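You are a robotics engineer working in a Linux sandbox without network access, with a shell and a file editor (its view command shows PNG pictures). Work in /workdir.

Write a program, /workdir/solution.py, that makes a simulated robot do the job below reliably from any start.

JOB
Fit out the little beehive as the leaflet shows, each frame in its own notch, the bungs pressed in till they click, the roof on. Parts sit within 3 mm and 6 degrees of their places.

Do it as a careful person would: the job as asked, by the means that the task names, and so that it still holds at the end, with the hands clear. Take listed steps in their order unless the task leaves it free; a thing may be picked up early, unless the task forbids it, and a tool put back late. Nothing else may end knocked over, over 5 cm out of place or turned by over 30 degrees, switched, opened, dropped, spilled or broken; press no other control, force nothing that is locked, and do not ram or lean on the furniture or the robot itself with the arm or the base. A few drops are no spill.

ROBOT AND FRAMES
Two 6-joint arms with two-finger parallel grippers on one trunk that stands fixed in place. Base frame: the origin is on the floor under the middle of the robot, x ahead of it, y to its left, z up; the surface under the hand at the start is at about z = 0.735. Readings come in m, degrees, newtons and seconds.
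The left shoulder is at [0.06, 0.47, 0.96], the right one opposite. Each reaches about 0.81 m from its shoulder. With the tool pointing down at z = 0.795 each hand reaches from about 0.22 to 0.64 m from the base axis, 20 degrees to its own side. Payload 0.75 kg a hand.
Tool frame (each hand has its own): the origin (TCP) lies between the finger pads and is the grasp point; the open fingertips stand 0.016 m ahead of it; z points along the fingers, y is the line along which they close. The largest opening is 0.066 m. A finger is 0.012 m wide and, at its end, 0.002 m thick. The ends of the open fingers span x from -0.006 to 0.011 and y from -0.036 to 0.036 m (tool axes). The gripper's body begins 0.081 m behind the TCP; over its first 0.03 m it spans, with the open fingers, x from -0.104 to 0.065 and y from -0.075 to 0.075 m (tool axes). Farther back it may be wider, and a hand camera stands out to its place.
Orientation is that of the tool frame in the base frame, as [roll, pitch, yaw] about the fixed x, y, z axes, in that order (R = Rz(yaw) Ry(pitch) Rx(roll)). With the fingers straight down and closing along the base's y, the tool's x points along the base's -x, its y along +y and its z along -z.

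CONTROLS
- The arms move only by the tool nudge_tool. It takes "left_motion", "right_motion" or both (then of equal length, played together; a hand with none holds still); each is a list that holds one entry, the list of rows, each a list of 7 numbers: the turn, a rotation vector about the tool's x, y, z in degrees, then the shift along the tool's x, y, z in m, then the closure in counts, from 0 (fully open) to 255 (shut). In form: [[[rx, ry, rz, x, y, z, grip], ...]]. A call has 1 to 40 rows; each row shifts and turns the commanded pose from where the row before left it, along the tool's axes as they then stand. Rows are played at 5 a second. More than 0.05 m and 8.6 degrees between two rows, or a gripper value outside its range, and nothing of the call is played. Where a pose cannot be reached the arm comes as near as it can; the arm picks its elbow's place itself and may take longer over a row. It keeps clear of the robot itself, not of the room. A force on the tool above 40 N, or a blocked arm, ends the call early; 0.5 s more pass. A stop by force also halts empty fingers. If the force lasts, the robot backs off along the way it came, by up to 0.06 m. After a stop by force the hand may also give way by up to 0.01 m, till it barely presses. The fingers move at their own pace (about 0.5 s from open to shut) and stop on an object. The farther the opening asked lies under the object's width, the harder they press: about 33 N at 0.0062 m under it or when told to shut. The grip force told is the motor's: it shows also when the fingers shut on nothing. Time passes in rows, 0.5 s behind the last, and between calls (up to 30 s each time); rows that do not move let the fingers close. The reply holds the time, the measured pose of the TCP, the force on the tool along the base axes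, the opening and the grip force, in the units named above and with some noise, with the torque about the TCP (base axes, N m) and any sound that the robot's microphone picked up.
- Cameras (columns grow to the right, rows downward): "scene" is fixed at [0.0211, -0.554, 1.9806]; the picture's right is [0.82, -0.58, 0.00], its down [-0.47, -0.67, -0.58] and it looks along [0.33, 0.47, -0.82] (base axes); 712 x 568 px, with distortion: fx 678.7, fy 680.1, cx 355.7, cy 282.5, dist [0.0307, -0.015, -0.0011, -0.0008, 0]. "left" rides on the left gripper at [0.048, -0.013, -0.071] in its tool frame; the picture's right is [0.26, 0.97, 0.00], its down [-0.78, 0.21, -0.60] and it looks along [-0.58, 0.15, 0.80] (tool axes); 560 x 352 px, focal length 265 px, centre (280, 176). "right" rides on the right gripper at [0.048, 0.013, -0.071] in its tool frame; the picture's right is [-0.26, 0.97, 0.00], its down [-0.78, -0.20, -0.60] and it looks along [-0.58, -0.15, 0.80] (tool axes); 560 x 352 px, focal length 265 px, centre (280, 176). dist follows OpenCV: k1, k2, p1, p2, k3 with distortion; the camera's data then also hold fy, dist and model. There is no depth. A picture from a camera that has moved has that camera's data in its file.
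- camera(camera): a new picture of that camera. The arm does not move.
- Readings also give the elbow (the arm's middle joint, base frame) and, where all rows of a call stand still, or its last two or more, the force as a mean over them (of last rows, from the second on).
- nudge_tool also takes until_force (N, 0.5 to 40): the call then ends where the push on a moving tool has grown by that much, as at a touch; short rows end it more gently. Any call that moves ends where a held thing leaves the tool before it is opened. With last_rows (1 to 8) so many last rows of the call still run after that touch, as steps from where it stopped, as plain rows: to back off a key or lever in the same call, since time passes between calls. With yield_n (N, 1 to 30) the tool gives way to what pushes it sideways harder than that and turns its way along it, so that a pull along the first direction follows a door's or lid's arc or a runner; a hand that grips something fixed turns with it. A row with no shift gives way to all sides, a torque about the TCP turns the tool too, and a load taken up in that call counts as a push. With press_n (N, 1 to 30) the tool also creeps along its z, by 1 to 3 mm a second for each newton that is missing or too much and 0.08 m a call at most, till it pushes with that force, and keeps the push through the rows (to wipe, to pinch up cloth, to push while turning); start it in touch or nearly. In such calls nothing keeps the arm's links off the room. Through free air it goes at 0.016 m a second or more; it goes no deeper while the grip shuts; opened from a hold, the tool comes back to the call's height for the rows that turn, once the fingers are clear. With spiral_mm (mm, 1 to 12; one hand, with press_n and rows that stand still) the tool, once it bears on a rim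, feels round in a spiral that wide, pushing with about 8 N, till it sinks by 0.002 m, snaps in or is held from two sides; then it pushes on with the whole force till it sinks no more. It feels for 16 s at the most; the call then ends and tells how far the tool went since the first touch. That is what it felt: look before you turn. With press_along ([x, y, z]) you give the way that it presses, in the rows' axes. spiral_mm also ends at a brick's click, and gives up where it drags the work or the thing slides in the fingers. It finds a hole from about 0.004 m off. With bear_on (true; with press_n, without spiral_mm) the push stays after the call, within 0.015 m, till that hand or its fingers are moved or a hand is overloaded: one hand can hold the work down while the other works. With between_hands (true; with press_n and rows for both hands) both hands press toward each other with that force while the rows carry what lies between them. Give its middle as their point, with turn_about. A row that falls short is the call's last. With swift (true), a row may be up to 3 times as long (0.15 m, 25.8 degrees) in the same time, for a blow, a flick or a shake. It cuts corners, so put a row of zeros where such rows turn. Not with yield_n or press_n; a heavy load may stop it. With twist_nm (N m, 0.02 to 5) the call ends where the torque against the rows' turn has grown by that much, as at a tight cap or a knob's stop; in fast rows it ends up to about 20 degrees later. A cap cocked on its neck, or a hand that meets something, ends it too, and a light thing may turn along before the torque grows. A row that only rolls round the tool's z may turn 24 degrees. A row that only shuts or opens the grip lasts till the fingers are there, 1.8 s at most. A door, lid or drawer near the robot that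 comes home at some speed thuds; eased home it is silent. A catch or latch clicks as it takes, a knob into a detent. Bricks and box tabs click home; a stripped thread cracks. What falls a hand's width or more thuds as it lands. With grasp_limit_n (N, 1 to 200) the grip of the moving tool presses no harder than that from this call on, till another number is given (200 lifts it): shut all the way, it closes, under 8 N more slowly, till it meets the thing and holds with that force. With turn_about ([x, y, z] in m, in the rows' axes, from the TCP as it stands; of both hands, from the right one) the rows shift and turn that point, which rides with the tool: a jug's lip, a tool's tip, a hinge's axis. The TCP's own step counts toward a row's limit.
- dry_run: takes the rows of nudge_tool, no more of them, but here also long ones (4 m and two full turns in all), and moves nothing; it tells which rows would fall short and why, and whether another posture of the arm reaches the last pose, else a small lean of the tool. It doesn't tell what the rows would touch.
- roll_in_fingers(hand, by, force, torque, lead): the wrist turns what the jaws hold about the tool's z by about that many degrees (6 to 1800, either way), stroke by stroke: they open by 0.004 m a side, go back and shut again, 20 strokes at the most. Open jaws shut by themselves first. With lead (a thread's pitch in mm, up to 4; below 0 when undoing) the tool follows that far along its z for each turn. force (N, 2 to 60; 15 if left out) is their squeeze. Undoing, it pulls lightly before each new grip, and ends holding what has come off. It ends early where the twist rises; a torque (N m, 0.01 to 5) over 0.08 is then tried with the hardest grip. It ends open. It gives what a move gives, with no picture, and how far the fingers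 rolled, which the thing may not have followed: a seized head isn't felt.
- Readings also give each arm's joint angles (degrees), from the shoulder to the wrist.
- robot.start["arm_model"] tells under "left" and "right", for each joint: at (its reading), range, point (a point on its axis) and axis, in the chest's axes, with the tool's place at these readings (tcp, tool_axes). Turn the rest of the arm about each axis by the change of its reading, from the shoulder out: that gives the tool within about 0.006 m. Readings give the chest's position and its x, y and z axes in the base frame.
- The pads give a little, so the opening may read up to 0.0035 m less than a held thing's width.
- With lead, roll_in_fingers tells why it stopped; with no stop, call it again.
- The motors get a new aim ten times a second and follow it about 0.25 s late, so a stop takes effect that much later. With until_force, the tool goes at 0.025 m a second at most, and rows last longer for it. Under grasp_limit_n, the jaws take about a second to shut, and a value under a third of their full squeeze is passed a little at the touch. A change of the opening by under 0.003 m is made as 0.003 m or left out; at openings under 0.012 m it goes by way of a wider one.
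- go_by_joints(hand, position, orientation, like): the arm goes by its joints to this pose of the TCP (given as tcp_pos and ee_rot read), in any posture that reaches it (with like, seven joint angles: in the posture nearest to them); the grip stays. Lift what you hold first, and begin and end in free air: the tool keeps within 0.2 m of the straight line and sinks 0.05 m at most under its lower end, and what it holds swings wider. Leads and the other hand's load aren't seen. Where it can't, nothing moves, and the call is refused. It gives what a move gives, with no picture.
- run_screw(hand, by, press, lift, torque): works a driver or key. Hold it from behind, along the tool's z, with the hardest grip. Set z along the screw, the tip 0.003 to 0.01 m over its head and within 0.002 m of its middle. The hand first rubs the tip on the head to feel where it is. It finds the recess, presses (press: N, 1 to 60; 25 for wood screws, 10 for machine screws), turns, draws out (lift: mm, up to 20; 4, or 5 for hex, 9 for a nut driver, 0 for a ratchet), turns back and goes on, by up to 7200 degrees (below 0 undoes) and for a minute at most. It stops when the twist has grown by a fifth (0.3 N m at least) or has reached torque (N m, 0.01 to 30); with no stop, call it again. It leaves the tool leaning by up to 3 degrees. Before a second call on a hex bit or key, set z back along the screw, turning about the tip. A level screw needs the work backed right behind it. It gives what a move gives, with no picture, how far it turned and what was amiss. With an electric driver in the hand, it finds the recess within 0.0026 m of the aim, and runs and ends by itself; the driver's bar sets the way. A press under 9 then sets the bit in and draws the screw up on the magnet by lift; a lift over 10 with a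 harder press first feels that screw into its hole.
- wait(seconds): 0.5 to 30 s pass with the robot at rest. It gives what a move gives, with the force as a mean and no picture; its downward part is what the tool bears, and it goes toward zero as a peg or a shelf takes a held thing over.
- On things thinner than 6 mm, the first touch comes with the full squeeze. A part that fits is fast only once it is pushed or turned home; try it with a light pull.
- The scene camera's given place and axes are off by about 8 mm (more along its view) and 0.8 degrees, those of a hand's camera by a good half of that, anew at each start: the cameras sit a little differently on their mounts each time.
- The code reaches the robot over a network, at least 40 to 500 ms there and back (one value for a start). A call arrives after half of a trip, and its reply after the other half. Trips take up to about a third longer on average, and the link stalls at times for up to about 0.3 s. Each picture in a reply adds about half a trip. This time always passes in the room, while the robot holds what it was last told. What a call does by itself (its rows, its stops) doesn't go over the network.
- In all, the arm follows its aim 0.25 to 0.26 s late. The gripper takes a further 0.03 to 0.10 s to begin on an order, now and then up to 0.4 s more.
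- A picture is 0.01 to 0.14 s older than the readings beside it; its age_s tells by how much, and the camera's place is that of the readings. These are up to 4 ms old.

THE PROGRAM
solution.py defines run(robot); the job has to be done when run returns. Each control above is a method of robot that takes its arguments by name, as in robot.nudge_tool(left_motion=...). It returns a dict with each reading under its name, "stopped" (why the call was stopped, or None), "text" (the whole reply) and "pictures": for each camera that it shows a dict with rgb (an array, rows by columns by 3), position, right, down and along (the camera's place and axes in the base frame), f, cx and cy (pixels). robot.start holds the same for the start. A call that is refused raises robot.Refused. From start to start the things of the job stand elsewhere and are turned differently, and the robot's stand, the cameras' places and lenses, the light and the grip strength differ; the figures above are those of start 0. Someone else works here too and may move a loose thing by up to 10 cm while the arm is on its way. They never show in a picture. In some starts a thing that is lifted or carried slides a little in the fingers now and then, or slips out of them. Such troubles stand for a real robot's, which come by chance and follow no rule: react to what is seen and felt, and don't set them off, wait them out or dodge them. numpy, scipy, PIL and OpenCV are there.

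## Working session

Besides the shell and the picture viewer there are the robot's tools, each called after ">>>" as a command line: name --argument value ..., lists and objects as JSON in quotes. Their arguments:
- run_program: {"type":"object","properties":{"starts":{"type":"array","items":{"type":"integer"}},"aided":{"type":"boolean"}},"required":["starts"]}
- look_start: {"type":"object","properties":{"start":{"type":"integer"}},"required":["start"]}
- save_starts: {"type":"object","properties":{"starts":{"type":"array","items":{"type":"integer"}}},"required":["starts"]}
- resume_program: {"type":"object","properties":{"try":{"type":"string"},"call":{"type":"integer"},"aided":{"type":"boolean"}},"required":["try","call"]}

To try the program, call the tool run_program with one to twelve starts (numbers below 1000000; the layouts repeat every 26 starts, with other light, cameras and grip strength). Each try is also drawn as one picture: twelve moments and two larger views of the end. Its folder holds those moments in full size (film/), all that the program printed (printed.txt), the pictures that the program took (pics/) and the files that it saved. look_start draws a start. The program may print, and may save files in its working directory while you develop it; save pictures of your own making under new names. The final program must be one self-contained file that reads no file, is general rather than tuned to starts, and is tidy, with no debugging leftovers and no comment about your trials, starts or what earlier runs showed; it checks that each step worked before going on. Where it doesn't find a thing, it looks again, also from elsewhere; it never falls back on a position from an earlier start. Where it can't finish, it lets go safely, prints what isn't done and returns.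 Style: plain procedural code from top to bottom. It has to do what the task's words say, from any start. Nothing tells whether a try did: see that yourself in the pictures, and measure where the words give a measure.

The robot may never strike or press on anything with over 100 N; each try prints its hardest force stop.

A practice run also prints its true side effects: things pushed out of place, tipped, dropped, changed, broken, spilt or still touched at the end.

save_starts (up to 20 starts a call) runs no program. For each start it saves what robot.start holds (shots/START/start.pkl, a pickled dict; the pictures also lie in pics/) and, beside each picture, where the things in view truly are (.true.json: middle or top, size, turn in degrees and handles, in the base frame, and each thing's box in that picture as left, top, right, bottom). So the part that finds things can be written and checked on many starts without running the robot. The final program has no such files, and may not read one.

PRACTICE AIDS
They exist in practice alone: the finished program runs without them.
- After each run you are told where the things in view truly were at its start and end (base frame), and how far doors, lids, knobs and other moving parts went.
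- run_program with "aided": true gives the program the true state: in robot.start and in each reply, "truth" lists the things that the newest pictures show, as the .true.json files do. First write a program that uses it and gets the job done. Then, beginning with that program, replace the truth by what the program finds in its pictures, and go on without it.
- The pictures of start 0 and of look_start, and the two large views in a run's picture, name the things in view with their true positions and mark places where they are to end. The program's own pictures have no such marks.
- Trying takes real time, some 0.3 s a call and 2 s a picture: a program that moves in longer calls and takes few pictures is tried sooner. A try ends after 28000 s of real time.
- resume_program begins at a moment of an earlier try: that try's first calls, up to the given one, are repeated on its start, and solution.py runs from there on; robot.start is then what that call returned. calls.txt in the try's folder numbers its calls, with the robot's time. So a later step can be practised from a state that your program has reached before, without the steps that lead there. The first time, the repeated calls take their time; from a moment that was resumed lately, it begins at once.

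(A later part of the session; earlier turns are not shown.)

```bash
cd /workdir && cat src/i_move.py
```

```text
# ---------------------------------------------------------------- taking and putting

def pad_of(T):
    return apply(T, [PAD])[0]


def motions_of(hand, point):
    """How a point of the tool shifts and turns in the room for a degree of each joint."""
    return np.kron(np.eye(2), tool_pose(hand)[:3, :3]) @ derivative(lambda q: tool_pose(hand, q) @ shift(point), arms[hand]['q'])


def creep(robot, hand, point, move, twist):
    """Moves a point of the tool a little, mainly down, without turning back shoulder or elbow, which have much play."""
    scale = spread([0.15, 0.15, 0.4], 0.4)
    least = np.array([-np.inf, -12 * move[2], -12 * move[2], -np.inf, -np.inf, -np.inf])
    step = lsq_linear(np.vstack([motions_of(hand, point) / scale[:, None], np.eye(6)]), np.r_[np.r_[move, twist] / scale, np.zeros(6)],
                      (least, np.inf)).x
    if not send(robot, hand, [arms[hand]['command'] + step]):
        raise Trouble('the %s arm was stopped' % hand)


def hover(robot, hand, P):
    """Goes straight to P and ends with the joints' play taken up downward, so that the tool can creep down from there."""
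    for _ in range(3):
        path = straight(hand, tool_pose(hand), P, 0.008)
        higher = path - np.outer(np.linspace(0, 1, len(path) + 1)[1:], [0, 0.7, 0.7, 0, -1.4, 0])
        free = follow(robot, hand, np.clip(np.vstack([higher, (higher[-1] + path[-1]) / 2, path[-1]]), LOWEST, HIGHEST))
        error = pad_of(tool_pose(hand)) - pad_of(P)
        if not free or error[2] > 0.012:
            raise Trouble('the %s arm was held up' % hand)
        if np.hypot(*error[:2]) < 0.003 and error[2] > -0.008:
            return
        note('hover again', error * 1000)  #D


def lower(robot, hand, goal, point=PAD, mouth=0.0, snug=False):
    """Creeps down to goal, keeping a point of the tool over its place, and most slowly at the height of the mouth. Under
    a snug mouth, which guides the part, it steers gently. It stops early at a touch. Returns the height that is left."""
    arm, owed = arms[hand], 0
    while True:
        now = tool_pose(hand)
        error, twist = apply(goal - now, [point])[0], as_step(goal @ inverse(now))[3:]
        TRACE.append(np.r_[error * 1000, np.degrees(np.linalg.norm(twist)), owed * 1000, arm['force'][2]])  #D
        height, friction = -error[2], 2.1 / max(lever_of(hand, arm['q']), 0.2)
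        if height < 0.0007 or owed > 0.018 or (owed > 0.003 and arm['force'][2] > friction + 2):
            trace()  #D
            return height
        if snug and height < mouth:
            sideways, down, twist = np.clip(0.5 * error[:2], -0.0005, 0.0005), 0.003, 0 * twist
        else:
            sideways, down = np.clip(0.8 * error[:2], -0.003, 0.003), np.clip(0.3 * abs(height - mouth) + 0.0012, 0.0015, 0.004)
        down = min(down, height + 0.001)
        creep(robot, hand, point, np.r_[sideways, -down], 0.3 * twist)
        owed = max(0, owed + down + apply(tool_pose(hand) - now, [point])[0, 2])


def centre(robot, hand, goal):
    """Shifts the held part sideways till it hangs over where it is with the tool at goal. Returns how far off it stays."""
    point = things[arms[hand]['held']]['in tool'][:3, 3]
    for count in itertools.count():
        error = apply(goal - tool_pose(hand), [point])[0] * [1, 1, 0]
        note('centre', error * 1000)  #D
        if np.linalg.norm(error) < 0.0009 or count == 5:
            return np.linalg.norm(error)
        creep(robot, hand, point, 0.7 * error, np.zeros(3))


def lift(robot, hand, height):
    """Raises the tool straight up, and adds to the command while the soft joints leave it short of that height."""
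    arm, path = arms[hand], straight(hand, tool_pose(hand), shift(height * Z) @ tool_pose(hand), 0.006)
    free = follow(robot, hand, path, True)
    for _ in range(3):
        if free and (tool_pose(hand, path[-1]) - tool_pose(hand))[2, 3] > 0.004:
            note('lift short', (tool_pose(hand, path[-1]) - tool_pose(hand))[2, 3] * 1000)  #D
            free = send(robot, hand, [arm['command'] + path[-1] - arm['q']])
    if not free:
        raise Trouble('the %s arm was stopped while lifting' % hand)


def opening_for(name, P, width, gaps):
    """The widest of these openings that has room."""
    return min(next((width + gap for gap in gaps if hand_room(name, P[None], width + gap)[0] > 0.0025), width + gaps[-1]), OPEN)


def measure_held(pictures, hand):
    """Finds how the part sits in the fingers."""
    name, tool = arms[hand]['held'], tool_pose(hand)
    thing, views = things[name], [(picture, model_of(name), screens(name)) for picture in pictures]
    fit, slid = (search(views, tool @ thing['in tool'], covariance(mm, degrees, inverse(thing['in tool']) @ shift(PAD)))
                 for mm, degrees in ((1.5, [1.5, 3, 1.5]), ([6, 1.5, 6], [2, 15, 2])))
    if 0.8 * merit(slid) > merit(fit):
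        fit = slid
    note('held', name, len(pictures), 'score %.2f n %d' % (fit['score'], fit['count']), shift(-PAD) @ inverse(tool) @ fit['pose'] @ inverse(thing['in tool']) @ shift(PAD), 'width %.1f' % (arms[hand]['width'] * 1000), 'SLID' * (fit is slid))  #D
    if fit['score'] < 0.4 or arms[hand]['width'] < 0.003:
        raise Trouble('the %s is not seen in the fingers' % name)
    poses = fit['pose'] @ likenesses(thing['kind'], 1)
    thing['in tool'] = inverse(tool) @ poses[apart(tool @ thing['in tool'], poses)[1].argmin()]


def take(robot, name, hand, grasp, width, lean=np.eye(4), **_):
    """Grips a part where it stands, or where the other hand holds it, and lifts it clear."""
    arm, other, thing = arms[hand], OTHER[hand], things[name]
    P = thing['pose'] @ grasp @ lean
    free_hand(robot, hand)
    arm['grip'] = opening_for(name, P, width, (0.022, 0.016, 0.012, 0.009, 0.007))
    travel(robot, hand, joints_for(hand, backed(P)))
    picture = photograph(robot, hand)
    fit = sight(picture, name)
    note('before', name, fit, inverse(thing['pose']) @ fit['pose'], 'opening', arm['grip'])  #D
    if fit['score'] < 0.45 or fit['strain'] > 30:
        thing['pose'] = None
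        raise Trouble('the %s is no longer there' % name)
    note_fit(name, fit)
    if notice_changes(picture):
        raise Trouble('something near the %s has moved' % name)
    P, height = thing['pose'] @ grasp @ lean, way_out(name)
    for _ in range(3):
        hover(robot, hand, shift(ABOVE * Z) @ P)
        if lower(robot, hand, shift(0.0005 * Z) @ P) < 0.003:
            break
        lift(robot, hand, ABOVE)
    else:
        raise Trouble('the fingers did not get down to the %s' % name)
    set_grip(robot, hand, 0)
    note('closed', arm['width'], width)  #D
    if not -0.0045 < arm['width'] - width < 0.003:
        set_grip(robot, hand, opening_for(name, P, width, (0.016, 0.012, 0.007)))
        raise Trouble('the fingers did not close on the %s' % name)
    if arms[other]['held']:
        set_grip(robot, other, 0.04)
        follow(robot, other, straight(other, tool_pose(other), tool_pose(other) @ shift(-0.05 * Z), 0.008))
    arm['held'], arms[other]['held'] = name, None
    thing.update({'in tool': inverse(grasp), 'width': width, 'on hive': False})
    lift(robot, hand, height)
    measure_held([photograph(robot, hand)], hand)


def watch(robot, hand, goal, base):
    """Brings the other hand's camera to where it sees from the side how the held part goes onto base, if it can."""
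    other, name = OTHER[hand], arms[hand]['held']
    stages = [(model_of(name), tool @ things[name]['in tool'], tool) for tool in (tool_pose(hand), goal)]
    stages.append((model_of(base), things[base]['pose'], goal))
    coming = joints_for(hand, np.array([goal, backed(goal)]))
    q = viewpoints(other, pad_of(tool_pose(hand) + goal) / 2 - 0.02 * Z, (0.19, 0.34), (20, 55), 12000)[:600]
    q = q[clearance(other, q, OPEN, coming) > 0.02][:120]
    scores = np.ones(len(q))
    for number, camera in enumerate(tool_pose(other, q) @ arms[other]['camera']):
        for model, T, tool in stages:
            picture = dict(arms[other]['open view'], view=inverse(camera))
            picture['hidden'] = picture['hidden'] | mask_of(picture, finger_solids(arms[hand]['width']) + HAND_BODY, tool)
            scores[number] *= len(shown(picture, model, T, screens(name, base) + [(model_of(name), tool @ things[name]['in tool']),
                                                                                  stages[2][:2]]))
        scores[number] *= 0.1 + (camera[:3, 2] @ goal[:3, 1]) ** 2
    note('watch', len(q), *([tool_pose(other, q[scores.argmax()]) @ arms[other]['camera']] if len(q) else []))  #D
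    if scores.any():
        arms[other]['grip'] = OPEN
        travel(robot, other, q[scores.argmax()])
    return scores.any()


def base_in(picture, base):
    """The pose in which the picture shows the thing that a part is to go on, or None if it does not show well enough."""
    for _ in range(2):
        T = things[base]['pose']
        doubt = covariance(0.8, 0.25, inverse(picture['view'] @ T)) + covariance([0.7, 0.7, 0], [0, 0, 0.3])
        fit = refine([(picture, model_of(base), screens(base))], T, T, doubt, (6, 4, 3, 2, 2))
        note('base', 'score %.2f n %d strain %.1f' % (fit['score'], fit['count'], fit['strain']), inverse(T) @ fit['pose'])  #D
        if fit['count'] < 100:
            break
        if fit['score'] > 0.45:
            return fit['pose']
        follow_hive(dict(picture))
    return None


def aim(robot, hand, watched, base, seat):
    """Looks at the held part and at the thing base that it is to go on; returns the tool's pose that seats it."""
    own = photograph(robot, hand)
    side = photograph(robot, OTHER[hand]) if watched else None
    in_side = base_in(side, base) if watched else None
    in_own = base_in(own, base) if base != 'table' else None
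    if watched and in_side is None and in_own is None:
        raise Trouble('the %s is not seen where it was' % base)
    T = things[base]['pose'] if in_own is None else in_own
    if in_side is None:
        measure_held([own], hand)
    else:
        side['view'] = side['view'] @ in_side @ inverse(T)
        measure_held([side] if in_own is None else [side, own], hand)
    return T @ seat @ inverse(things[arms[hand]['held']]['in tool'])


def heights_over(hand, goal):
    """How far the held part's corners are above where they are with the tool at goal."""
    thing = things[arms[hand]['held']]
    return apply(tool_pose(hand) - goal, apply(thing['in tool'], corners_of(thing['kind'])))[:, 2]


def back_off(robot, hand):
    P = tool_pose(hand)
    path = np.concatenate([between(P, shift(0.012 * Z) @ P, 3), between(shift(0.012 * Z) @ P, backed(P), 4)])
    follow(robot, hand, np.clip(joints_for(hand, path), LOWEST, HIGHEST), True)


def let_go(robot, hand):
    """Opens the fingers as far as there is room and draws the hand back."""
    arm, P = arms[hand], tool_pose(hand)
    name = arm['held']
    thing = things[name]
    thing.update(pose=P @ thing['in tool'], last=(P @ thing['in tool'])[:3, 3], doubt=covariance([2, 2, 5], 3))
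    set_grip(robot, hand, opening_for(name, shift(-0.002 * Z) @ P, thing['width'], (0.012, 0.009, 0.007, 0.005, 0.004)))
    arm['held'] = None
    back_off(robot, hand)


def way_in(hand, place):
    """With the present grip: the cost of putting the held part in a place, its seat there, and the height to let it go at."""
    name = arms[hand]['held']
    thing = things[name]
    _, q, cost = putting(hand, name, place, inverse(thing['in tool'])[None], np.array([thing['width']]), 0)
    cost += np.abs(q - arms[hand]['q']).sum(-1) / 500
    drop, like, _ = np.unravel_index(cost.argmin(), cost.shape)
    return cost.min(), place['pose'] @ likenesses(thing['kind'])[like], place['drops'][drop]


def put(robot, hand, place):
    """Carries the held part to a place, lowers it through one narrow mouth after the other, and lets it go."""
    name, base, gates = arms[hand]['held'], place['base'], list(place['gates'])
    thing, front = things[name], -place['lead'] * berth_pose(place)[:3, 0]
    _, seat, _ = way_in(hand, place)
    goal = things[base]['pose'] @ seat @ inverse(thing['in tool'])
    free_hand(robot, hand)
    travel(robot, hand, joints_for(hand, shift((gates[0] + ABOVE) * Z + front) @ goal))
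    watched = base != 'table' and watch(robot, hand, goal, base)
    goal = aim(robot, hand, watched, base, seat)
    for attempt in range(6):
        cost, _, drop = way_in(hand, place)
        if not np.isfinite(cost):
            raise Trouble('the %s has slid in the fingers' % name)
        goal = shift(random.normal(size=3) * [1, 1, 0] * 0.0003 * max(attempt - 1, 0)) @ goal
        hover(robot, hand, shift((gates[0] + 0.012) * Z + 0.1 * front) @ goal)
        while gates:
            end = gates[0] - 0.008 if gates[1:] else drop or -0.002
            leading = apply(thing['in tool'], [(place['gates'][0] - gates[0]) * Z])[0]
            lower(robot, hand, shift(end * Z) @ goal, leading, gates[0] - 0.002 - end, not (gates[1:] or place['loose']))
            goal = aim(robot, hand, watched, base, seat)
            heights = heights_over(hand, goal)
            note('gate', gates[0], 'end', end, 'heights %.1f %.1f' % (heights.min() * 1000, heights.max() * 1000), inverse(goal @ thing['in tool']) @ tool_pose(hand) @ thing['in tool'])  #D
            if heights.max() > max(end, 0) + np.clip((gates[0] - end) / 2, 0.003, 0.005):
                break
            if place['loose'] and not gates[1:] and centre(robot, hand, goal) > 0.0014 + 0.0002 * attempt:
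                break
            del gates[0]
        else:
            note('seated', name, 'drop', drop, 'attempt', attempt)  #D
            let_go(robot, hand)
            return thing.update({'pose': things[base]['pose'] @ seat, 'on hive': base != 'table'})
        if place['loose']:
            gates = list(place['gates'])
        lift(robot, hand, max(0.008, gates[0] + 0.008 - heights.min()))
    raise Trouble('the %s does not go into its place' % name)


def hand_over(robot, hand, home):
    """Passes the held part to the other hand for a better grip, and tells whether a way to do so was found."""
    name, plan = arms[hand]['held'], plan_hand_over(hand, home)
    if plan:
        free_hand(robot, hand)
        travel(robot, hand, plan[0])
        measure_held([photograph(robot, hand)], hand)
        things[name].update(pose=tool_pose(hand) @ things[name]['in tool'], doubt=covariance(2, 2))
        take(robot, name, OTHER[hand], *plan[1:])
    return bool(plan)


def clicks():
    return sum('snap' in sound or 'click' in sound for sound in sounds)


def press(robot, hand, spot, force):
    """Comes down on the tool's pose spot and pushes, by steps, till something clicks or this force is reached.
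    Returns the height of the first touch."""
    arm, heard = arms[hand], clicks()
    hover(robot, hand, shift(0.018 * Z) @ spot)
    height, start = lower(robot, hand, spot), tool_pose(hand)
    for _ in range(14):
        now, motions = tool_pose(hand), motions_of(hand, PAD)
        error, twist = pad_of(start) - pad_of(now), as_step(start @ inverse(now))[3:]
        push = -3 * motions[2] * np.degrees(1) ** 2 / STIFFNESS
        free = send(robot, hand, [arm['command'] + push + np.linalg.solve(motions, np.r_[0.3 * error[:2], 0, 0.4 * twist])])
        if not free or clicks() > heard or arm['force'][2] > force or np.linalg.norm(arm['force']) > 33:
            break
    note('press', force, arm['force'], sounds[-1], 'height %.1f' % (height * 1000))  #D
    lift(robot, hand, 0.025)
    return height


def press_home(robot, name, home):
    """Presses a bung in with the fingertips, on either side in turn, as it goes in askew. Tells whether it is home."""
    G, widths, _ = grasps_of('bung')
    options = [(hand, *putting(hand, name, home, G, widths, 0.6)) for hand in HANDS]
    hand, P, _, cost = min(options, key=lambda option: option[3].min())
    P = P.reshape(-1, 4, 4)[cost.argmin()]
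    tip = min(apply(P, FINGER_POINTS * [1, 0, 1]), key=lambda point: point[2])
    top = berth_pose(home)[:3, 3] + corners_of('bung')[:, 2].max() * Z
    spots = itertools.cycle([shift(top - tip + side * np.cross(Z, P[:3, 1])) @ P for side in (0.006, -0.006)])
    free_hand(robot, hand)
    arms[hand]['grip'] = 0.012
    travel(robot, hand, joints_for(hand, backed(shift(top - tip) @ P)))
    heard = clicks()
    for force in (13, 24, 27, 30, 30, 30):
        if clicks() == heard:
            press(robot, hand, next(spots), force)
    heights = [press(robot, hand, next(spots), 21) for _ in range(2)]
    return clicks() > heard or max(heights) < 0.001
```

>>> run_program --starts '[31,43,40,34,53,30,33,37,38,41,42,44]' --aided true

```text
start 31: the program ran to its end; ended at 1969 s after 911 calls; force stops 0; side effects: none; picture: runs/040_start31/film.png
truly, at the start (base frame, m): mating hive box middle [0.526, 0.015, 0.802], turned -90.0 degrees; honey frame middle [0.633, 0.358, 0.785], turned -90.0 degrees; foundation frame middle [0.633, 0.202, 0.785], turned -90.0 degrees; brood frame middle [0.633, 0.41, 0.785], turned -90.0 degrees; foundation frame middle [0.633, 0.254, 0.785], turned -90.0 degrees; honey frame middle [0.633, 0.306, 0.785], turned -90.0 degrees; queen excluder middle [0.455, -0.17, 0.787], turned -90.0 degrees; frame feeder middle [0.459, -0.245, 0.786], turned 85.0 degrees; landing board middle [0.31, -0.374, 0.745], turned 106.0 degrees; entrance block middle [0.47, -0.43, 0.763], turned 121.0 degrees; crown board middle [0.435, 0.357, 0.759], turned 97.0 degrees; hive roof middle [0.617, -0.35, 0.773], turned 90.0 degrees; feed hole bung middle [0.485, -0.3, 0.755], turned -90.0 degrees; feed hole bung middle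 [0.423, -0.333, 0.755], turned -172.0 degrees; hive parts board middle [0.545, 0.015, 0.745], turned -90.0 degrees
truly, at the end (base frame, m): mating hive box middle [0.526, 0.015, 0.802], turned -90.0 degrees; landing board middle [0.451, 0.015, 0.766], turned -90.0 degrees; entrance block middle [0.483, 0.015, 0.788], turned -90.0 degrees; hive roof middle [0.553, 0.015, 0.884], turned 90.0 degrees
Trying again: the left arm was stopped on its way.
The crown board slipped out of the fingers.
The hive is fitted out.

start 43: the program ran to its end; ended at 1608 s after 938 calls; force stops 0; side effects: none; picture: runs/040_start43/film.png
truly, at the start (base frame, m): mating hive box middle [0.526, 0.015, 0.802], turned -90.0 degrees; honey frame middle [0.633, 0.358, 0.785], turned -90.0 degrees; foundation frame middle [0.633, 0.202, 0.785], turned -90.0 degrees; brood frame middle [0.633, 0.41, 0.785], turned -90.0 degrees; foundation frame middle [0.633, 0.254, 0.785], turned -90.0 degrees; honey frame middle [0.633, 0.306, 0.785], turned -90.0 degrees; queen excluder middle [0.455, -0.17, 0.787], turned -90.0 degrees; frame feeder middle [0.455, -0.235, 0.786], turned -90.0 degrees; landing board middle [0.42, -0.36, 0.754], turned -90.0 degrees; entrance block middle [0.483, -0.395, 0.766], turned 171.0 degrees; crown board middle [0.416, 0.31, 0.756], turned -1.0 degrees; hive roof middle [0.623, -0.282, 0.773], turned -90.0 degrees; feed hole bung middle [0.36, -0.104, 0.749], turned -105.0 degrees; feed hole bung middle [0.3, -0.394, 0.746], turned 129.0 degrees; hive parts board middle [0.545, 0.015, 0.745], turned -90.0 degrees
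truly, at the end (base frame, m): mating hive box middle [0.526, 0.016, 0.802], turned -90.0 degrees; landing board middle [0.45, 0.016, 0.766], turned -89.0 degrees; entrance block middle [0.483, 0.016, 0.788], turned 90.0 degrees; hive roof middle [0.554, 0.016, 0.884], turned -90.0 degrees
The hive is fitted out.

start 40: the program ran to its end; ended at 1873 s after 901 calls; force stops 0; side effects: none; picture: runs/040_start40/film.png
truly, at the start (base frame, m): mating hive box middle [0.526, 0.065, 0.802], turned -90.0 degrees; honey frame middle [0.633, 0.408, 0.785], turned -90.0 degrees; foundation frame middle [0.633, 0.252, 0.785], turned -90.0 degrees; brood frame middle [0.633, 0.46, 0.785], turned -90.0 degrees; foundation frame middle [0.633, 0.304, 0.785], turned -90.0 degrees; honey frame middle [0.633, 0.356, 0.785], turned -90.0 degrees; queen excluder middle [0.455, -0.12, 0.787], turned -90.0 degrees; frame feeder middle [0.455, -0.185, 0.786], turned -90.0 degrees; landing board middle [0.428, -0.247, 0.754], turned -13.0 degrees; entrance block middle [0.299, -0.027, 0.757], turned -168.0 degrees; crown board middle [0.432, 0.402, 0.759], turned 59.0 degrees; hive roof middle [0.623, -0.232, 0.773], turned -90.0 degrees; feed hole bung middle [0.476, -0.385, 0.747], turned 104.0 degrees; feed hole bung middle [0.32, -0.347, 0.746], turned 45.0 degrees; hive parts board middle [0.545, 0.065, 0.745], turned -90.0 degrees
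truly, at the end (base frame, m): mating hive box middle [0.527, 0.065, 0.802], turned -89.0 degrees; landing board middle [0.45, 0.064, 0.766], turned -89.0 degrees; entrance block middle [0.484, 0.064, 0.788], turned -90.0 degrees; hive roof middle [0.554, 0.066, 0.884], turned -89.0 degrees
The hive is fitted out.

start 34: the program ran to its end; ended at 2097 s after 982 calls; force stops 0; side effects: none; picture: runs/040_start34/film.png
truly, at the start (base frame, m): mating hive box middle [0.526, 0.015, 0.802], turned -90.0 degrees; honey frame middle [0.633, 0.358, 0.785], turned -90.0 degrees; foundation frame middle [0.633, 0.202, 0.785], turned -90.0 degrees; brood frame middle [0.633, 0.41, 0.785], turned -90.0 degrees; foundation frame middle [0.633, 0.254, 0.785], turned -90.0 degrees; honey frame middle [0.633, 0.306, 0.785], turned -90.0 degrees; queen excluder middle [0.455, -0.17, 0.787], turned -90.0 degrees; frame feeder middle [0.455, -0.235, 0.786], turned -90.0 degrees; landing board middle [0.351, -0.377, 0.75], turned -51.0 degrees; entrance block middle [0.475, -0.464, 0.741], turned 1.0 degrees; crown board middle [0.418, 0.309, 0.759], turned 109.0 degrees; hive roof middle [0.623, -0.282, 0.773], turned -90.0 degrees; feed hole bung middle [0.485, -0.3, 0.755], turned -90.0 degrees; feed hole bung middle [0.442, -0.345, 0.755], turned -83.0 degrees; hive parts board middle [0.545, 0.015, 0.745], turned -90.0 degrees
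truly, at the end (base frame, m): mating hive box middle [0.527, 0.015, 0.802], turned -90.0 degrees; landing board middle [0.452, 0.014, 0.766], turned -89.0 degrees; entrance block middle [0.484, 0.014, 0.788], turned 91.0 degrees; hive roof middle [0.554, 0.016, 0.884], turned -89.0 degrees
The hive is fitted out.

start 53: the program ran to its end; ended at 1918 s after 996 calls; force stops 0; side effects: none; picture: runs/040_start53/film.png
truly, at the start (base frame, m): mating hive box middle [0.526, 0.065, 0.802], turned -90.0 degrees; honey frame middle [0.633, 0.408, 0.785], turned -90.0 degrees; foundation frame middle [0.633, 0.252, 0.785], turned -90.0 degrees; brood frame middle [0.633, 0.46, 0.785], turned -90.0 degrees; foundation frame middle [0.633, 0.304, 0.785], turned -90.0 degrees; honey frame middle [0.633, 0.356, 0.785], turned -90.0 degrees; queen excluder middle [0.455, -0.12, 0.787], turned -90.0 degrees; frame feeder middle [0.455, -0.185, 0.786], turned -90.0 degrees; landing board middle [0.42, -0.31, 0.754], turned -90.0 degrees; entrance block middle [0.49, -0.32, 0.766], turned -90.0 degrees; crown board middle [0.404, 0.314, 0.756], turned -15.0 degrees; hive roof middle [0.673, -0.271, 0.773], turned 2.0 degrees; feed hole bung middle [0.485, -0.25, 0.755], turned -90.0 degrees; feed hole bung middle [0.425, -0.25, 0.755], turned -90.0 degrees; hive parts board middle [0.545, 0.065, 0.745], turned -90.0 degrees
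truly, at the end (base frame, m): mating hive box middle [0.524, 0.064, 0.802], turned -90.0 degrees; landing board middle [0.448, 0.063, 0.766], turned -89.0 degrees; entrance block middle [0.481, 0.064, 0.788], turned 90.0 degrees; hive roof middle [0.552, 0.065, 0.884], turned 91.0 degrees
The hive is fitted out.

start 30: the program ran to its end; ended at 1943 s after 1092 calls; force stops 1, the hardest at 40 N; side effects: none; picture: runs/040_start30/film.png
truly, at the start (base frame, m): mating hive box middle [0.526, 0.015, 0.802], turned -90.0 degrees; honey frame middle [0.633, 0.358, 0.785], turned -90.0 degrees; foundation frame middle [0.633, 0.202, 0.785], turned -90.0 degrees; brood frame middle [0.633, 0.41, 0.785], turned -90.0 degrees; foundation frame middle [0.633, 0.254, 0.785], turned -90.0 degrees; honey frame middle [0.633, 0.306, 0.785], turned -90.0 degrees; queen excluder middle [0.455, -0.17, 0.787], turned -90.0 degrees; frame feeder middle [0.455, -0.235, 0.786], turned -90.0 degrees; landing board middle [0.254, -0.394, 0.745], turned 72.0 degrees; entrance block middle [0.493, -0.389, 0.766], turned 33.0 degrees; crown board middle [0.459, 0.414, 0.756], turned -101.0 degrees; hive roof middle [0.623, -0.282, 0.773], turned -90.0 degrees; feed hole bung middle [0.483, -0.335, 0.755], turned -135.0 degrees; feed hole bung middle [0.425, -0.3, 0.755], turned -90.0 degrees; hive parts board middle [0.545, 0.015, 0.745], turned -90.0 degrees
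truly, at the end (base frame, m): mating hive box middle [0.53, 0.017, 0.802], turned -91.0 degrees; landing board middle [0.454, 0.019, 0.766], turned -91.0 degrees; entrance block middle [0.487, 0.018, 0.788], turned 89.0 degrees; hive roof middle [0.557, 0.017, 0.884], turned -91.0 degrees
Trying again: the left arm was stopped on its way.
The frame 4 slipped out of the fingers.
Trying again: the right arm was stopped while lifting.
Trying again: the hive is not seen where it was.
The hive is fitted out.

start 33: the program ran to its end; ended at 1992 s after 960 calls; force stops 0; side effects: none; picture: runs/040_start33/film.png
truly, at the start (base frame, m): mating hive box middle [0.526, -0.035, 0.802], turned -90.0 degrees; honey frame middle [0.633, 0.308, 0.785], turned -90.0 degrees; foundation frame middle [0.633, 0.152, 0.785], turned -90.0 degrees; brood frame middle [0.633, 0.36, 0.785], turned -90.0 degrees; foundation frame middle [0.633, 0.204, 0.785], turned -90.0 degrees; honey frame middle [0.633, 0.256, 0.785], turned -90.0 degrees; queen excluder middle [0.455, -0.22, 0.787], turned -90.0 degrees; frame feeder middle [0.455, -0.285, 0.786], turned -90.0 degrees; landing board middle [0.43, -0.49, 0.752], turned 99.0 degrees; entrance block middle [0.294, -0.192, 0.757], turned -15.0 degrees; crown board middle [0.425, 0.26, 0.756], turned -172.0 degrees; hive roof middle [0.708, -0.374, 0.773], turned -170.0 degrees; feed hole bung middle [0.485, -0.35, 0.755], turned -90.0 degrees; feed hole bung middle [0.425, -0.35, 0.755], turned -90.0 degrees
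truly, at the end (base frame, m): mating hive box middle [0.526, -0.034, 0.802], turned -90.0 degrees; landing board middle [0.45, -0.035, 0.766], turned -90.0 degrees; entrance block middle [0.483, -0.033, 0.788], turned 90.0 degrees; hive roof middle [0.554, -0.034, 0.884], turned -90.0 degrees
Trying again: the first bung is no longer there.
The hive is fitted out.

start 37: the program ran to its end; ended at 1777 s after 956 calls; force stops 0; side effects: none; picture: runs/040_start37/film.png
truly, at the start (base frame, m): mating hive box middle [0.526, 0.015, 0.802], turned -90.0 degrees; honey frame middle [0.633, 0.358, 0.785], turned -90.0 degrees; foundation frame middle [0.633, 0.202, 0.785], turned -90.0 degrees; brood frame middle [0.633, 0.41, 0.785], turned -90.0 degrees; foundation frame middle [0.633, 0.254, 0.785], turned -90.0 degrees; honey frame middle [0.633, 0.306, 0.785], turned -90.0 degrees; queen excluder middle [0.455, -0.17, 0.787], turned -90.0 degrees; frame feeder middle [0.433, -0.219, 0.786], turned -86.0 degrees; landing board middle [0.433, -0.43, 0.753], turned -101.0 degrees; entrance block middle [0.418, -0.143, 0.766], turned -10.0 degrees; crown board middle [0.414, 0.308, 0.759], turned 63.0 degrees; hive roof middle [0.623, -0.282, 0.773], turned -90.0 degrees; feed hole bung middle [0.498, -0.314, 0.755], turned -55.0 degrees; feed hole bung middle [0.295, -0.408, 0.746], turned 128.0 degrees
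truly, at the end (base frame, m): mating hive box middle [0.524, 0.016, 0.802], turned -90.0 degrees; landing board middle [0.448, 0.016, 0.766], turned -89.0 degrees; entrance block middle [0.481, 0.016, 0.788], turned 90.0 degrees; hive roof middle [0.553, 0.017, 0.884], turned -91.0 degrees
The hive is fitted out.

start 38: the program ran to its end; ended at 1918 s after 928 calls; force stops 0; side effects: none; picture: runs/040_start38/film.png
truly, at the start (base frame, m): mating hive box middle [0.526, 0.015, 0.802], turned -90.0 degrees; honey frame middle [0.633, 0.358, 0.785], turned -90.0 degrees; foundation frame middle [0.633, 0.202, 0.785], turned -90.0 degrees; brood frame middle [0.633, 0.41, 0.785], turned -90.0 degrees; foundation frame middle [0.633, 0.254, 0.785], turned -90.0 degrees; honey frame middle [0.633, 0.306, 0.785], turned -90.0 degrees; queen excluder middle [0.455, -0.17, 0.787], turned -90.0 degrees; frame feeder middle [0.455, -0.235, 0.786], turned -90.0 degrees; landing board middle [0.32, -0.396, 0.745], turned -36.0 degrees; entrance block middle [0.478, -0.426, 0.763], turned 90.0 degrees; crown board middle [0.399, 0.372, 0.756], turned -38.0 degrees; hive roof middle [0.62, -0.363, 0.773], turned 85.0 degrees; feed hole bung middle [0.485, -0.3, 0.755], turned -90.0 degrees; feed hole bung middle [0.425, -0.3, 0.755], turned -90.0 degrees; hive parts board middle [0.545, 0.015, 0.745], turned -90.0 degrees
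truly, at the end (base frame, m): mating hive box middle [0.526, 0.016, 0.802], turned -90.0 degrees; landing board middle [0.451, 0.016, 0.766], turned -90.0 degrees; entrance block middle [0.483, 0.016, 0.788], turned -90.0 degrees; hive roof middle [0.553, 0.015, 0.884], turned 90.0 degrees
The hive is fitted out.

start 41: the program ran to its end; ended at 2104 s after 949 calls; force stops 0; side effects: none; picture: runs/040_start41/film.png
truly, at the start (base frame, m): mating hive box middle [0.518, 0.027, 0.802], turned -91.0 degrees; honey frame middle [0.629, 0.369, 0.785], turned -91.0 degrees; foundation frame middle [0.627, 0.213, 0.785], turned -91.0 degrees; brood frame middle [0.629, 0.421, 0.785], turned -91.0 degrees; foundation frame middle [0.628, 0.265, 0.785], turned -91.0 degrees; honey frame middle [0.628, 0.317, 0.785], turned -91.0 degrees; queen excluder middle [0.445, -0.157, 0.787], turned -91.0 degrees; frame feeder middle [0.445, -0.222, 0.786], turned -91.0 degrees; landing board middle [0.392, -0.42, 0.753], turned -66.0 degrees; entrance block middle [0.478, -0.358, 0.766], turned -91.0 degrees; crown board middle [0.474, 0.316, 0.759], turned 89.0 degrees; hive roof middle [0.6, -0.389, 0.773], turned -92.0 degrees; feed hole bung middle [0.474, -0.288, 0.755], turned -91.0 degrees; feed hole bung middle [0.407, -0.329, 0.755], turned 62.0 degrees; hive parts board middle [0.537, 0.027, 0.745], turned -91.0 degrees
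truly, at the end (base frame, m): mating hive box middle [0.518, 0.027, 0.802], turned -91.0 degrees; landing board middle [0.442, 0.029, 0.766], turned -91.0 degrees; entrance block middle [0.474, 0.028, 0.788], turned 88.0 degrees; hive roof middle [0.545, 0.027, 0.884], turned -91.0 degrees
The hive is fitted out.

start 42: the program ran to its end; ended at 2758 s after 823 calls; force stops 1, the hardest at 40 N; side effects: hive frame4 is still touched; picture: runs/040_start42/film.png
truly, at the start (base frame, m): mating hive box middle [0.526, 0.015, 0.802], turned -90.0 degrees; honey frame middle [0.633, 0.358, 0.785], turned -90.0 degrees; foundation frame middle [0.633, 0.202, 0.785], turned -90.0 degrees; brood frame middle [0.633, 0.41, 0.785], turned -90.0 degrees; foundation frame middle [0.633, 0.254, 0.785], turned -90.0 degrees; honey frame middle [0.633, 0.306, 0.785], turned -90.0 degrees; queen excluder middle [0.455, -0.17, 0.787], turned -90.0 degrees; frame feeder middle [0.455, -0.235, 0.786], turned -90.0 degrees; landing board middle [0.42, -0.36, 0.754], turned -90.0 degrees; entrance block middle [0.49, -0.37, 0.766], turned -90.0 degrees; crown board middle [0.419, 0.294, 0.757], turned -38.0 degrees; hive roof middle [0.623, -0.282, 0.773], turned -90.0 degrees; feed hole bung middle [0.485, -0.3, 0.755], turned -90.0 degrees; feed hole bung middle [0.36, -0.407, 0.746], turned 166.0 degrees
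truly, at the end (base frame, m): mating hive box middle [0.512, -0.007, 0.802], turned -96.0 degrees; honey frame middle [0.633, 0.358, 0.785], turned -90.0 degrees; foundation frame middle [0.54, -0.014, 0.814], turned -96.0 degrees; brood frame middle [0.544, 0.019, 0.814], turned -96.0 degrees; foundation frame middle [0.547, 0.053, 0.814], turned -96.0 degrees; honey frame middle [0.331, -0.106, 0.816], turned -139.0 degrees; queen excluder middle [0.455, -0.17, 0.787], turned -90.0 degrees; frame feeder middle [0.455, -0.235, 0.786], turned -90.0 degrees; landing board middle [0.436, 0.001, 0.766], turned -96.0 degrees; entrance block middle [0.469, -0.003, 0.788], turned 84.0 degrees; crown board middle [0.42, 0.294, 0.757], turned -38.0 degrees; hive roof middle [0.624, -0.284, 0.773], turned -90.0 degrees; feed hole bung middle [0.485, -0.3, 0.755], turned -90.0 degrees; feed hole bung middle [0.36, -0.407, 0.746], turned 166.0 degrees; hive parts board middle [0.545, 0.015, 0.745], turned -90.0 degrees; berry press leaflet middle [0.374, -0.33, 0.543], turned -90.0 degrees
Trying again: neither hand can get at the frame 5.
Trying again: the frame 5 was not found.
Trying again: neither hand can get at the frame 5.
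Trying again: the frame 5 was not found.
Trying again: the frame 1 was not found.
Trying again: neither hand can get at the frame 1.
Trying again: neither hand can get at the frame 1.
Trying again: neither hand can get at the frame 1.
Trying again: neither hand can get at the frame 1.
Trying again: neither hand can get at the frame 1.
Trying again: neither hand can get at the frame 1.
Trying again: neither hand can get at the frame 1.
Trying again: neither hand can get at the frame 1.
Trying again: neither hand can get at the frame 1.
Trying again: neither hand can get at the frame 1.
Trying again: neither hand can get at the frame 1.
Trying again: neither hand can get at the frame 1.
Trying again: neither hand can get at the frame 1.
Trying again: neither hand can get at the frame 1.
Trying again: neither hand can get at the frame 1.
Trying again: neither hand can get at the frame 1.
Trying again: neither hand can get at the frame 1.
Trying again: neither hand can get at the frame 1.
Trying again: the right arm was stopped while lifting.
Trying again: the frame 1 is not seen in the fingers.
Trying again: the frame 1 is not seen in the fingers.
Trying again: the frame 1 is not seen in the fingers.
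Trying again: the frame 1 is not seen in the fingers.
Trying again: the frame 1 is not seen in the fingers.
Trying again: the frame 1 is not seen in the fingers.
Not done: frame 1, queen excluder, feeder, crown board, first bung, second bung, roof.

start 44: the program ran to its end; ended at 1828 s after 891 calls; force stops 0; side effects: none; picture: runs/040_start44/film.png
truly, at the start (base frame, m): mating hive box middle [0.526, 0.015, 0.802], turned -90.0 degrees; honey frame middle [0.633, 0.358, 0.785], turned -90.0 degrees; foundation frame middle [0.633, 0.202, 0.785], turned -90.0 degrees; brood frame middle [0.633, 0.41, 0.785], turned -90.0 degrees; foundation frame middle [0.633, 0.254, 0.785], turned -90.0 degrees; honey frame middle [0.633, 0.306, 0.785], turned -90.0 degrees; queen excluder middle [0.455, -0.17, 0.787], turned -90.0 degrees; frame feeder middle [0.407, -0.236, 0.786], turned -73.0 degrees; landing board middle [0.391, -0.389, 0.754], turned 137.0 degrees; entrance block middle [0.485, -0.354, 0.766], turned -168.0 degrees; crown board middle [0.425, 0.34, 0.759], turned -60.0 degrees; hive roof middle [0.675, -0.358, 0.773], turned 178.0 degrees; feed hole bung middle [0.485, -0.3, 0.755], turned -90.0 degrees; feed hole bung middle [0.425, -0.3, 0.755], turned -90.0 degrees; hive parts board middle [0.545, 0.015, 0.745], turned -90.0 degrees
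truly, at the end (base frame, m): mating hive box middle [0.527, 0.017, 0.802], turned -90.0 degrees; landing board middle [0.451, 0.017, 0.766], turned -89.0 degrees; entrance block middle [0.483, 0.017, 0.788], turned 90.0 degrees; hive roof middle [0.554, 0.016, 0.884], turned -90.0 degrees
The hive is fitted out.
```

```bash
cd /workdir && python3 ev.py 040 2>&1 | cut -c1-330 | grep -v 'neither hand'
```

```text
== runs/040_start30 [1090 1932s] C
  attempts entranc:1 landing:3 frame5:0 frame4:0 frame3:0 frame2:0 frame1:0 queenex:0 feeder:0 crownbo:0 firstbu:0 firstbu:0 secondb:0 roof:1 roof:0 | presses 10
   [247 569s] STOP stopped in row 5 (left hand): the held thing left the tool; the commanded pose is now the measured one []
   [247 569s] TROUBLE the left arm was stopped on its way
   [641 1160s] HIVE MOVED [ 0.3 -0.   0.   0.   0.   0.5]
   [961 1694s] STOP stopped in row 1 (right hand): the force on the tool passed its limit at 40 N (the readings are from after the st
   [961 1694s] TROUBLE the right arm was stopped while lifting
   [974 1736s] TROUBLE the hive is not seen where it was
   [1005 1789s] HIVE MOVED [ 2.2  1.3  0.   0.   0.  -1.1]
   [1040 1840s] HIVE MOVED [ 0.9  0.6  0.   0.   0.  -0.3]
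  own  entranc 1.0/1 landing 0.9/1 frame5 0.6/1 frame4 0.5/1 frame3 1.4/1 frame2 0.6/1 frame1 1.9/3 queenex 0.4/0 feeder 2.1/1 crownbo 0.6/0 roof 2.2/0
  true entranc0 0.5/0/0 landing0 0.8/0/0 honey f1 0.7/0/0 foundat1 0.5/0/0 brood f0 0.7/0/0 foundat0 1.0/0/0 honey f0 0.6/0/0 queen e0 1.1/0/0 frame f0 1.5/0/0 crown b0 1.2/0/0 feed ho0 1.7/0/0 feed ho1 0.9/0/0 hive ro0 2.4/0/0[-2.1  0.5  1. ]
== runs/040_start31 [909 1958s] CH
  attempts entranc:0 landing:0 frame5:0 frame4:0 frame3:0 frame2:0 frame1:0 queenex:0 feeder:0 crownbo:0 firstbu:0 firstbu:0 secondb:0 roof:0 | presses 10
   [590 1281s] STOP stopped in row 1 (left hand): the held thing left the tool; the commanded pose is now the measured one []
   [590 1281s] TROUBLE the left arm was stopped on its way
   [690 1526s] HIVE MOVED [0.7 0.5 0.  0.  0.  0.4]
  own  entranc 0.4/0 landing 0.8/1 frame5 1.6/1 frame4 1.0/0 frame3 2.3/0 frame2 0.6/0 frame1 0.7/1 queenex 0.7/0 feeder 1.4/0 crownbo 1.2/0 roof 2.2/1
  true entranc0 0.4/0/0 landing0 1.0/0/0 honey f1 1.4/0/0 foundat1 1.4/0/0 brood f0 0.9/0/0 foundat0 0.2/0/0 honey f0 1.4/0/0 queen e0 0.2/0/0 frame f0 0.9/0/0 crown b0 1.1/0/0 feed ho0 1.2/0/0 feed ho1 1.2/0/0 hive ro0 2.3/0/0[-2.1  0.   1. ]
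== runs/040_start33 [959 1983s] CH
  attempts entranc:0 landing:0 frame5:0 frame5:0 frame4:0 frame4:0 frame3:0 frame2:0 frame1:0 queenex:0 feeder:0 crownbo:0 crownbo:0 firstbu:0 secondb:0 roof:0 | presses 10
   [567 1208s] HIVE MOVED [ 0.3  0.9  0.   0.   0.  -0.3]
   [704 1511s] TROUBLE the first bung is no longer there
  own  entranc 0.8/1 landing 0.7/1 frame5 1.2/1 frame4 1.0/1 frame3 1.1/1 frame2 1.5/1 frame1 2.1/3 queenex 1.1/0 feeder 3.0/0 crownbo 1.4/0 roof 2.1/1
  true entranc0 1.1/0/0 landing0 1.1/0/0 honey f1 0.9/0/0 foundat1 1.4/0/0 brood f0 1.1/0/0 foundat0 0.9/0/0 honey f0 0.9/0/0 queen e0 1.0/0/0 frame f0 0.9/0/0 crown b0 1.5/0/0 feed ho1 1.2/1/0 feed ho0 1.9/0/0 hive ro0 1.5/0/0
== runs/040_start34 [981 2088s] CH
  attempts entranc:3 landing:4 frame5:0 frame4:0 frame3:1 frame2:0 frame1:0 queenex:0 feeder:0 crownbo:0 firstbu:0 firstbu:0 secondb:0 roof:0 | presses 10
   [266 687s] HIVE MOVED [ 0.8 -0.3  0.   0.   0.   0.2]
   [767 1683s] HIVE MOVED [0.6 0.5 0.  0.  0.  0.3]
  own  entranc 0.4/1 landing 0.5/0 frame5 0.5/0 frame4 1.7/1 frame3 0.9/1 frame2 2.3/1 frame1 2.8/1 queenex 1.1/0 feeder 2.1/1 crownbo 0.7/0 roof 1.6/1
  true entranc0 1.1/0/1 landing0 1.4/0/1 honey f1 1.0/0/1 foundat1 0.9/0/0 brood f0 0.9/0/1 foundat0 0.2/0/1 honey f0 0.2/0/0 queen e0 0.9/0/0 frame f0 2.1/0/0 crown b0 1.0/0/1 feed ho0 1.9/1/0 feed ho1 1.0/0/0 hive ro0 2.5/0/1[-2.1  1.   1. ]
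== runs/040_start37 [954 1766s] CH
  attempts entranc:0 entranc:0 landing:0 frame5:0 frame4:2 frame3:0 frame2:0 frame1:0 queenex:0 feeder:0 crownbo:0 firstbu:0 firstbu:0 secondb:0 roof:0 | presses 10
   [500 970s] HIVE MOVED [-1.5  1.1  0.   0.   0.  -0.4]
  own  entranc 1.1/0 landing 1.2/1 frame5 1.1/1 frame4 2.6/2 frame3 1.1/1 frame2 1.4/0 frame1 2.0/0 queenex 1.0/1 feeder 2.4/1 crownbo 1.0/0 roof 1.9/1
  true entranc0 0.4/0/0 landing0 0.4/0/1 honey f1 1.0/0/0 foundat1 0.9/0/-1 brood f0 0.9/0/-1 foundat0 0.9/0/0 honey f0 1.9/0/0 queen e0 1.1/0/-1 frame f0 1.0/0/0 crown b0 1.0/0/0 feed ho0 1.5/0/0 feed ho1 1.2/0/0 hive ro0 1.4/0/-1
== runs/040_start38 [927 1910s] CH
  attempts entranc:0 landing:2 frame5:0 frame4:0 frame3:1 frame2:0 frame1:0 queenex:0 feeder:0 crownbo:0 firstbu:0 firstbu:0 secondb:0 roof:0 | presses 10
   [477 1053s] HIVE MOVED [0.5 1.4 0.  0.  0.  0.1]
   [927 1910s] HIVE MOVED [-0.2  0.4  0.   0.   0.   0.5]
  own  entranc 1.0/1 landing 0.5/1 frame5 0.6/1 frame4 1.0/1 frame3 1.0/1 frame2 1.1/0 frame1 2.5/3 queenex 0.9/1 feeder 3.0/0 crownbo 1.9/0 roof 1.8/0
  true entranc0 0.4/0/0 landing0 1.0/0/0 honey f1 1.4/0/0 foundat1 0.9/0/1 brood f0 0.9/0/0 foundat0 0.2/0/0 honey f0 0.2/0/0 queen e0 0.9/0/0 frame f0 1.3/0/0 crown b0 1.1/0/0 feed ho0 1.2/0/0 feed ho1 0.5/0/0 hive ro0 2.5/0/0[-2.1 -1.   1. ]
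== runs/040_start40 [900 1863s] CH
  attempts entranc:1 landing:0 frame5:0 frame4:0 frame3:0 frame2:0 frame1:0 queenex:0 feeder:0 crownbo:0 firstbu:0 firstbu:0 secondb:0 roof:0 | presses 9
   [480 1058s] HIVE MOVED [0.7 1.1 0.  0.  0.  0.6]
  own  entranc 1.1/1 landing 0.6/1 frame5 0.7/1 frame4 1.2/1 frame3 1.0/1 frame2 1.8/1 frame1 1.7/0 queenex 0.6/0 feeder 2.8/0 crownbo 0.9/0 roof 2.2/0
  true entranc0 0.5/0/-1 landing0 1.2/0/0 honey f1 0.6/0/0 foundat1 1.3/0/-1 brood f0 0.7/0/0 foundat0 1.1/0/0 honey f0 1.7/0/0 queen e0 1.4/0/0 frame f0 0.6/0/0 crown b0 1.9/0/0 feed ho0 1.3/0/0 feed ho1 2.4/0/0[-1.3 -2.   0. ] hive ro0 2.4/0/0[-2.1  0.5  1. ]
== runs/040_start41 [948 2094s] CH
  attempts entranc:0 landing:3 frame5:0 frame4:0 frame3:0 frame2:0 frame1:0 queenex:0 feeder:0 crownbo:0 firstbu:0 secondb:0 secondb:0 roof:0 | presses 10
   [557 1275s] HIVE MOVED [-0.4 -0.4  0.   0.   0.  -0.5]
   [948 2094s] HIVE MOVED [-0.3  0.7  0.   0.   0.   0.4]
  own  entranc 0.7/0 landing 1.1/1 frame5 0.7/1 frame4 0.9/0 frame3 0.6/1 frame2 2.6/1 frame1 1.4/1 queenex 0.6/0 feeder 1.5/1 crownbo 1.3/0 roof 0.8/1
  true entranc0 0.6/0/-1 landing0 0.8/0/0 honey f1 0.8/0/0 foundat1 0.5/0/0 brood f0 0.7/0/0 foundat0 1.0/0/0 honey f0 0.6/0/0 queen e0 0.5/0/0 frame f0 0.7/0/0 crown b0 1.2/0/0 feed ho1 2.1/0/0 feed ho0 1.6/0/0 hive ro0 2.4/0/0[-2.1  0.5  1. ]
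== runs/040_start42 [823 2757s] TR
  attempts entranc:1 landing:0 frame5:0 frame4:0 frame3:0 frame2:0 | presses 0
   [57 208s] spot frame 5 9 NOT FOUND
   [57 208s] spot frame 1 9 NOT FOUND
   [69 285s] spot frame 5 13 NOT FOUND
   [69 285s] spot frame 1 13 NOT FOUND
   [81 359s] spot frame 5 17 NOT FOUND
   [81 359s] spot frame 1 17 NOT FOUND
   [99 473s] spot frame 1 2 NOT FOUND
   [104 497s] spot frame 1 4 NOT FOUND
   [118 564s] spot frame 1 8 NOT FOUND
   [139 656s] spot frame 1 16 NOT FOUND
   [250 1000s] spot frame 5 2 NOT FOUND
   [257 1042s] spot frame 5 4 NOT FOUND
   [269 1104s] spot frame 5 8 NOT FOUND
   [289 1199s] spot frame 5 16 NOT FOUND
   [289 1199s] TROUBLE the frame 5 was not found
   [308 1321s] spot frame 5 2 NOT FOUND
   [316 1364s] spot frame 5 4 NOT FOUND
   [325 1413s] spot frame 5 8 NOT FOUND
   [327 1443s] STOP None ["left hand out of reach, approached as far as the arm can: row 3 (row 3: the arm would meet the robot's bod
   [345 1503s] spot frame 5 16 NOT FOUND
   [345 1503s] TROUBLE the frame 5 was not found
   [353 1566s] spot frame 5 2 NOT FOUND
   [619 2057s] spot frame 1 2 NOT FOUND
   [627 2101s] spot frame 1 4 NOT FOUND
   [642 2173s] spot frame 1 8 NOT FOUND
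   [662 2262s] spot frame 1 16 NOT FOUND
   [662 2262s] TROUBLE the frame 1 was not found
   [784 2692s] STOP stopped in row 1 (right hand): the arm was blocked; the commanded pose is now the measured one []
   [784 2692s] TROUBLE the right arm was stopped while lifting
   [798 2710s] STOP stopped in row 6 (right hand): the force on the tool passed its limit at 40 N (the readings are from after the st
   [803 2724s] TROUBLE the frame 1 is not seen in the fingers
   [808 2732s] TROUBLE the frame 1 is not seen in the fingers
   [812 2739s] TROUBLE the frame 1 is not seen in the fingers
   [815 2744s] TROUBLE the frame 1 is not seen in the fingers
   [819 2751s] TROUBLE the frame 1 is not seen in the fingers
   [823 2757s] TROUBLE the frame 1 is not seen in the fingers
  own  entranc 1.4/1 landing 0.1/1 frame5 0.9/0 frame4 0.8/1 frame3 1.1/1 frame2 2.5/1
  true entranc0 0.6/0/0 landing0 0.7/0/0 honey f1 1.4/0/0 foundat1 1.1/0/0 brood f0 0.3/0/0 foundat0 0.7/0/0
== runs/040_start43 [937 1600s] CH
  attempts entranc:0 landing:4 frame5:0 frame4:0 frame3:0 frame2:0 frame1:0 queenex:0 feeder:0 crownbo:0 firstbu:0 firstbu:0 secondb:0 roof:0 | presses 10
   [937 1600s] HIVE MOVED [-0.2  1.4  0.   0.   0.   0.5]
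  own  entranc 0.4/1 landing 0.6/1 frame5 0.8/1 frame4 1.1/0 frame3 1.4/1 frame2 0.8/0 frame1 0.8/1 queenex 0.9/0 feeder 2.2/1 crownbo 1.9/0 roof 1.5/1
  true entranc0 0.4/0/0 landing0 0.4/0/1 honey f1 0.2/0/0 foundat1 0.9/0/0 brood f0 0.2/0/0 foundat0 0.9/0/0 honey f0 1.0/0/0 queen e0 1.0/0/0 frame f0 0.9/0/0 crown b0 0.2/0/0 feed ho0 1.2/0/0 feed ho1 1.6/4/0 hive ro0 1.5/0/0
== runs/040_start44 [889 1816s] CH
  attempts entranc:0 landing:0 frame5:0 frame4:0 frame3:0 frame2:0 frame1:0 queenex:0 feeder:0 crownbo:0 firstbu:0 firstbu:0 secondb:0 roof:0 | presses 10
   [443 950s] HIVE MOVED [-0.1  1.2  0.   0.   0.   0.3]
  own  entranc 0.6/1 landing 1.5/1 frame5 2.4/1 frame4 2.2/1 frame3 0.9/1 frame2 0.8/0 frame1 1.1/1 queenex 1.0/0 feeder 2.5/0 crownbo 0.9/0 roof 0.9/1
  true entranc0 0.6/0/0 landing0 0.4/0/1 honey f1 0.2/0/0 foundat1 1.0/0/0 brood f0 1.0/0/0 foundat0 1.0/0/0 honey f0 1.5/0/0 queen e0 0.2/0/0 frame f0 0.9/0/0 crown b0 1.5/0/0 feed ho0 0.5/0/0 feed ho1 1.9/0/0 hive ro0 2.5/0/0[-2.1 -1.   1. ]
== runs/040_start53 [994 1907s] CH
  attempts entranc:0 entranc:0 landing:0 frame5:0 frame4:0 frame3:1 frame2:0 frame2:0 frame1:0 queenex:0 feeder:0 crownbo:0 firstbu:0 firstbu:0 secondb:0 roof:0 | presses 10
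   [677 1288s] HIVE MOVED [-1.5 -0.1  0.   0.   0.   0.5]
   [994 1907s] HIVE MOVED [-0.1  1.4  0.   0.   0.   0.3]
  own  entranc 1.4/1 landing 1.4/1 frame5 1.2/1 frame4 1.1/1 frame3 0.6/0 frame2 1.2/1 frame1 2.3/3 queenex 1.4/0 feeder 1.8/0 crownbo 1.3/0 roof 1.4/1
  true entranc0 0.4/0/0 landing0 1.1/0/1 honey f1 0.9/0/0 foundat1 1.0/0/1 brood f0 0.2/0/0 foundat0 0.2/0/1 honey f0 0.2/0/0 queen e0 0.2/0/0 frame f0 1.3/0/0 crown b0 1.1/0/1 feed ho0 2.2/0/0 feed ho1 1.1/4/0 hive ro0 1.8/0/1
```

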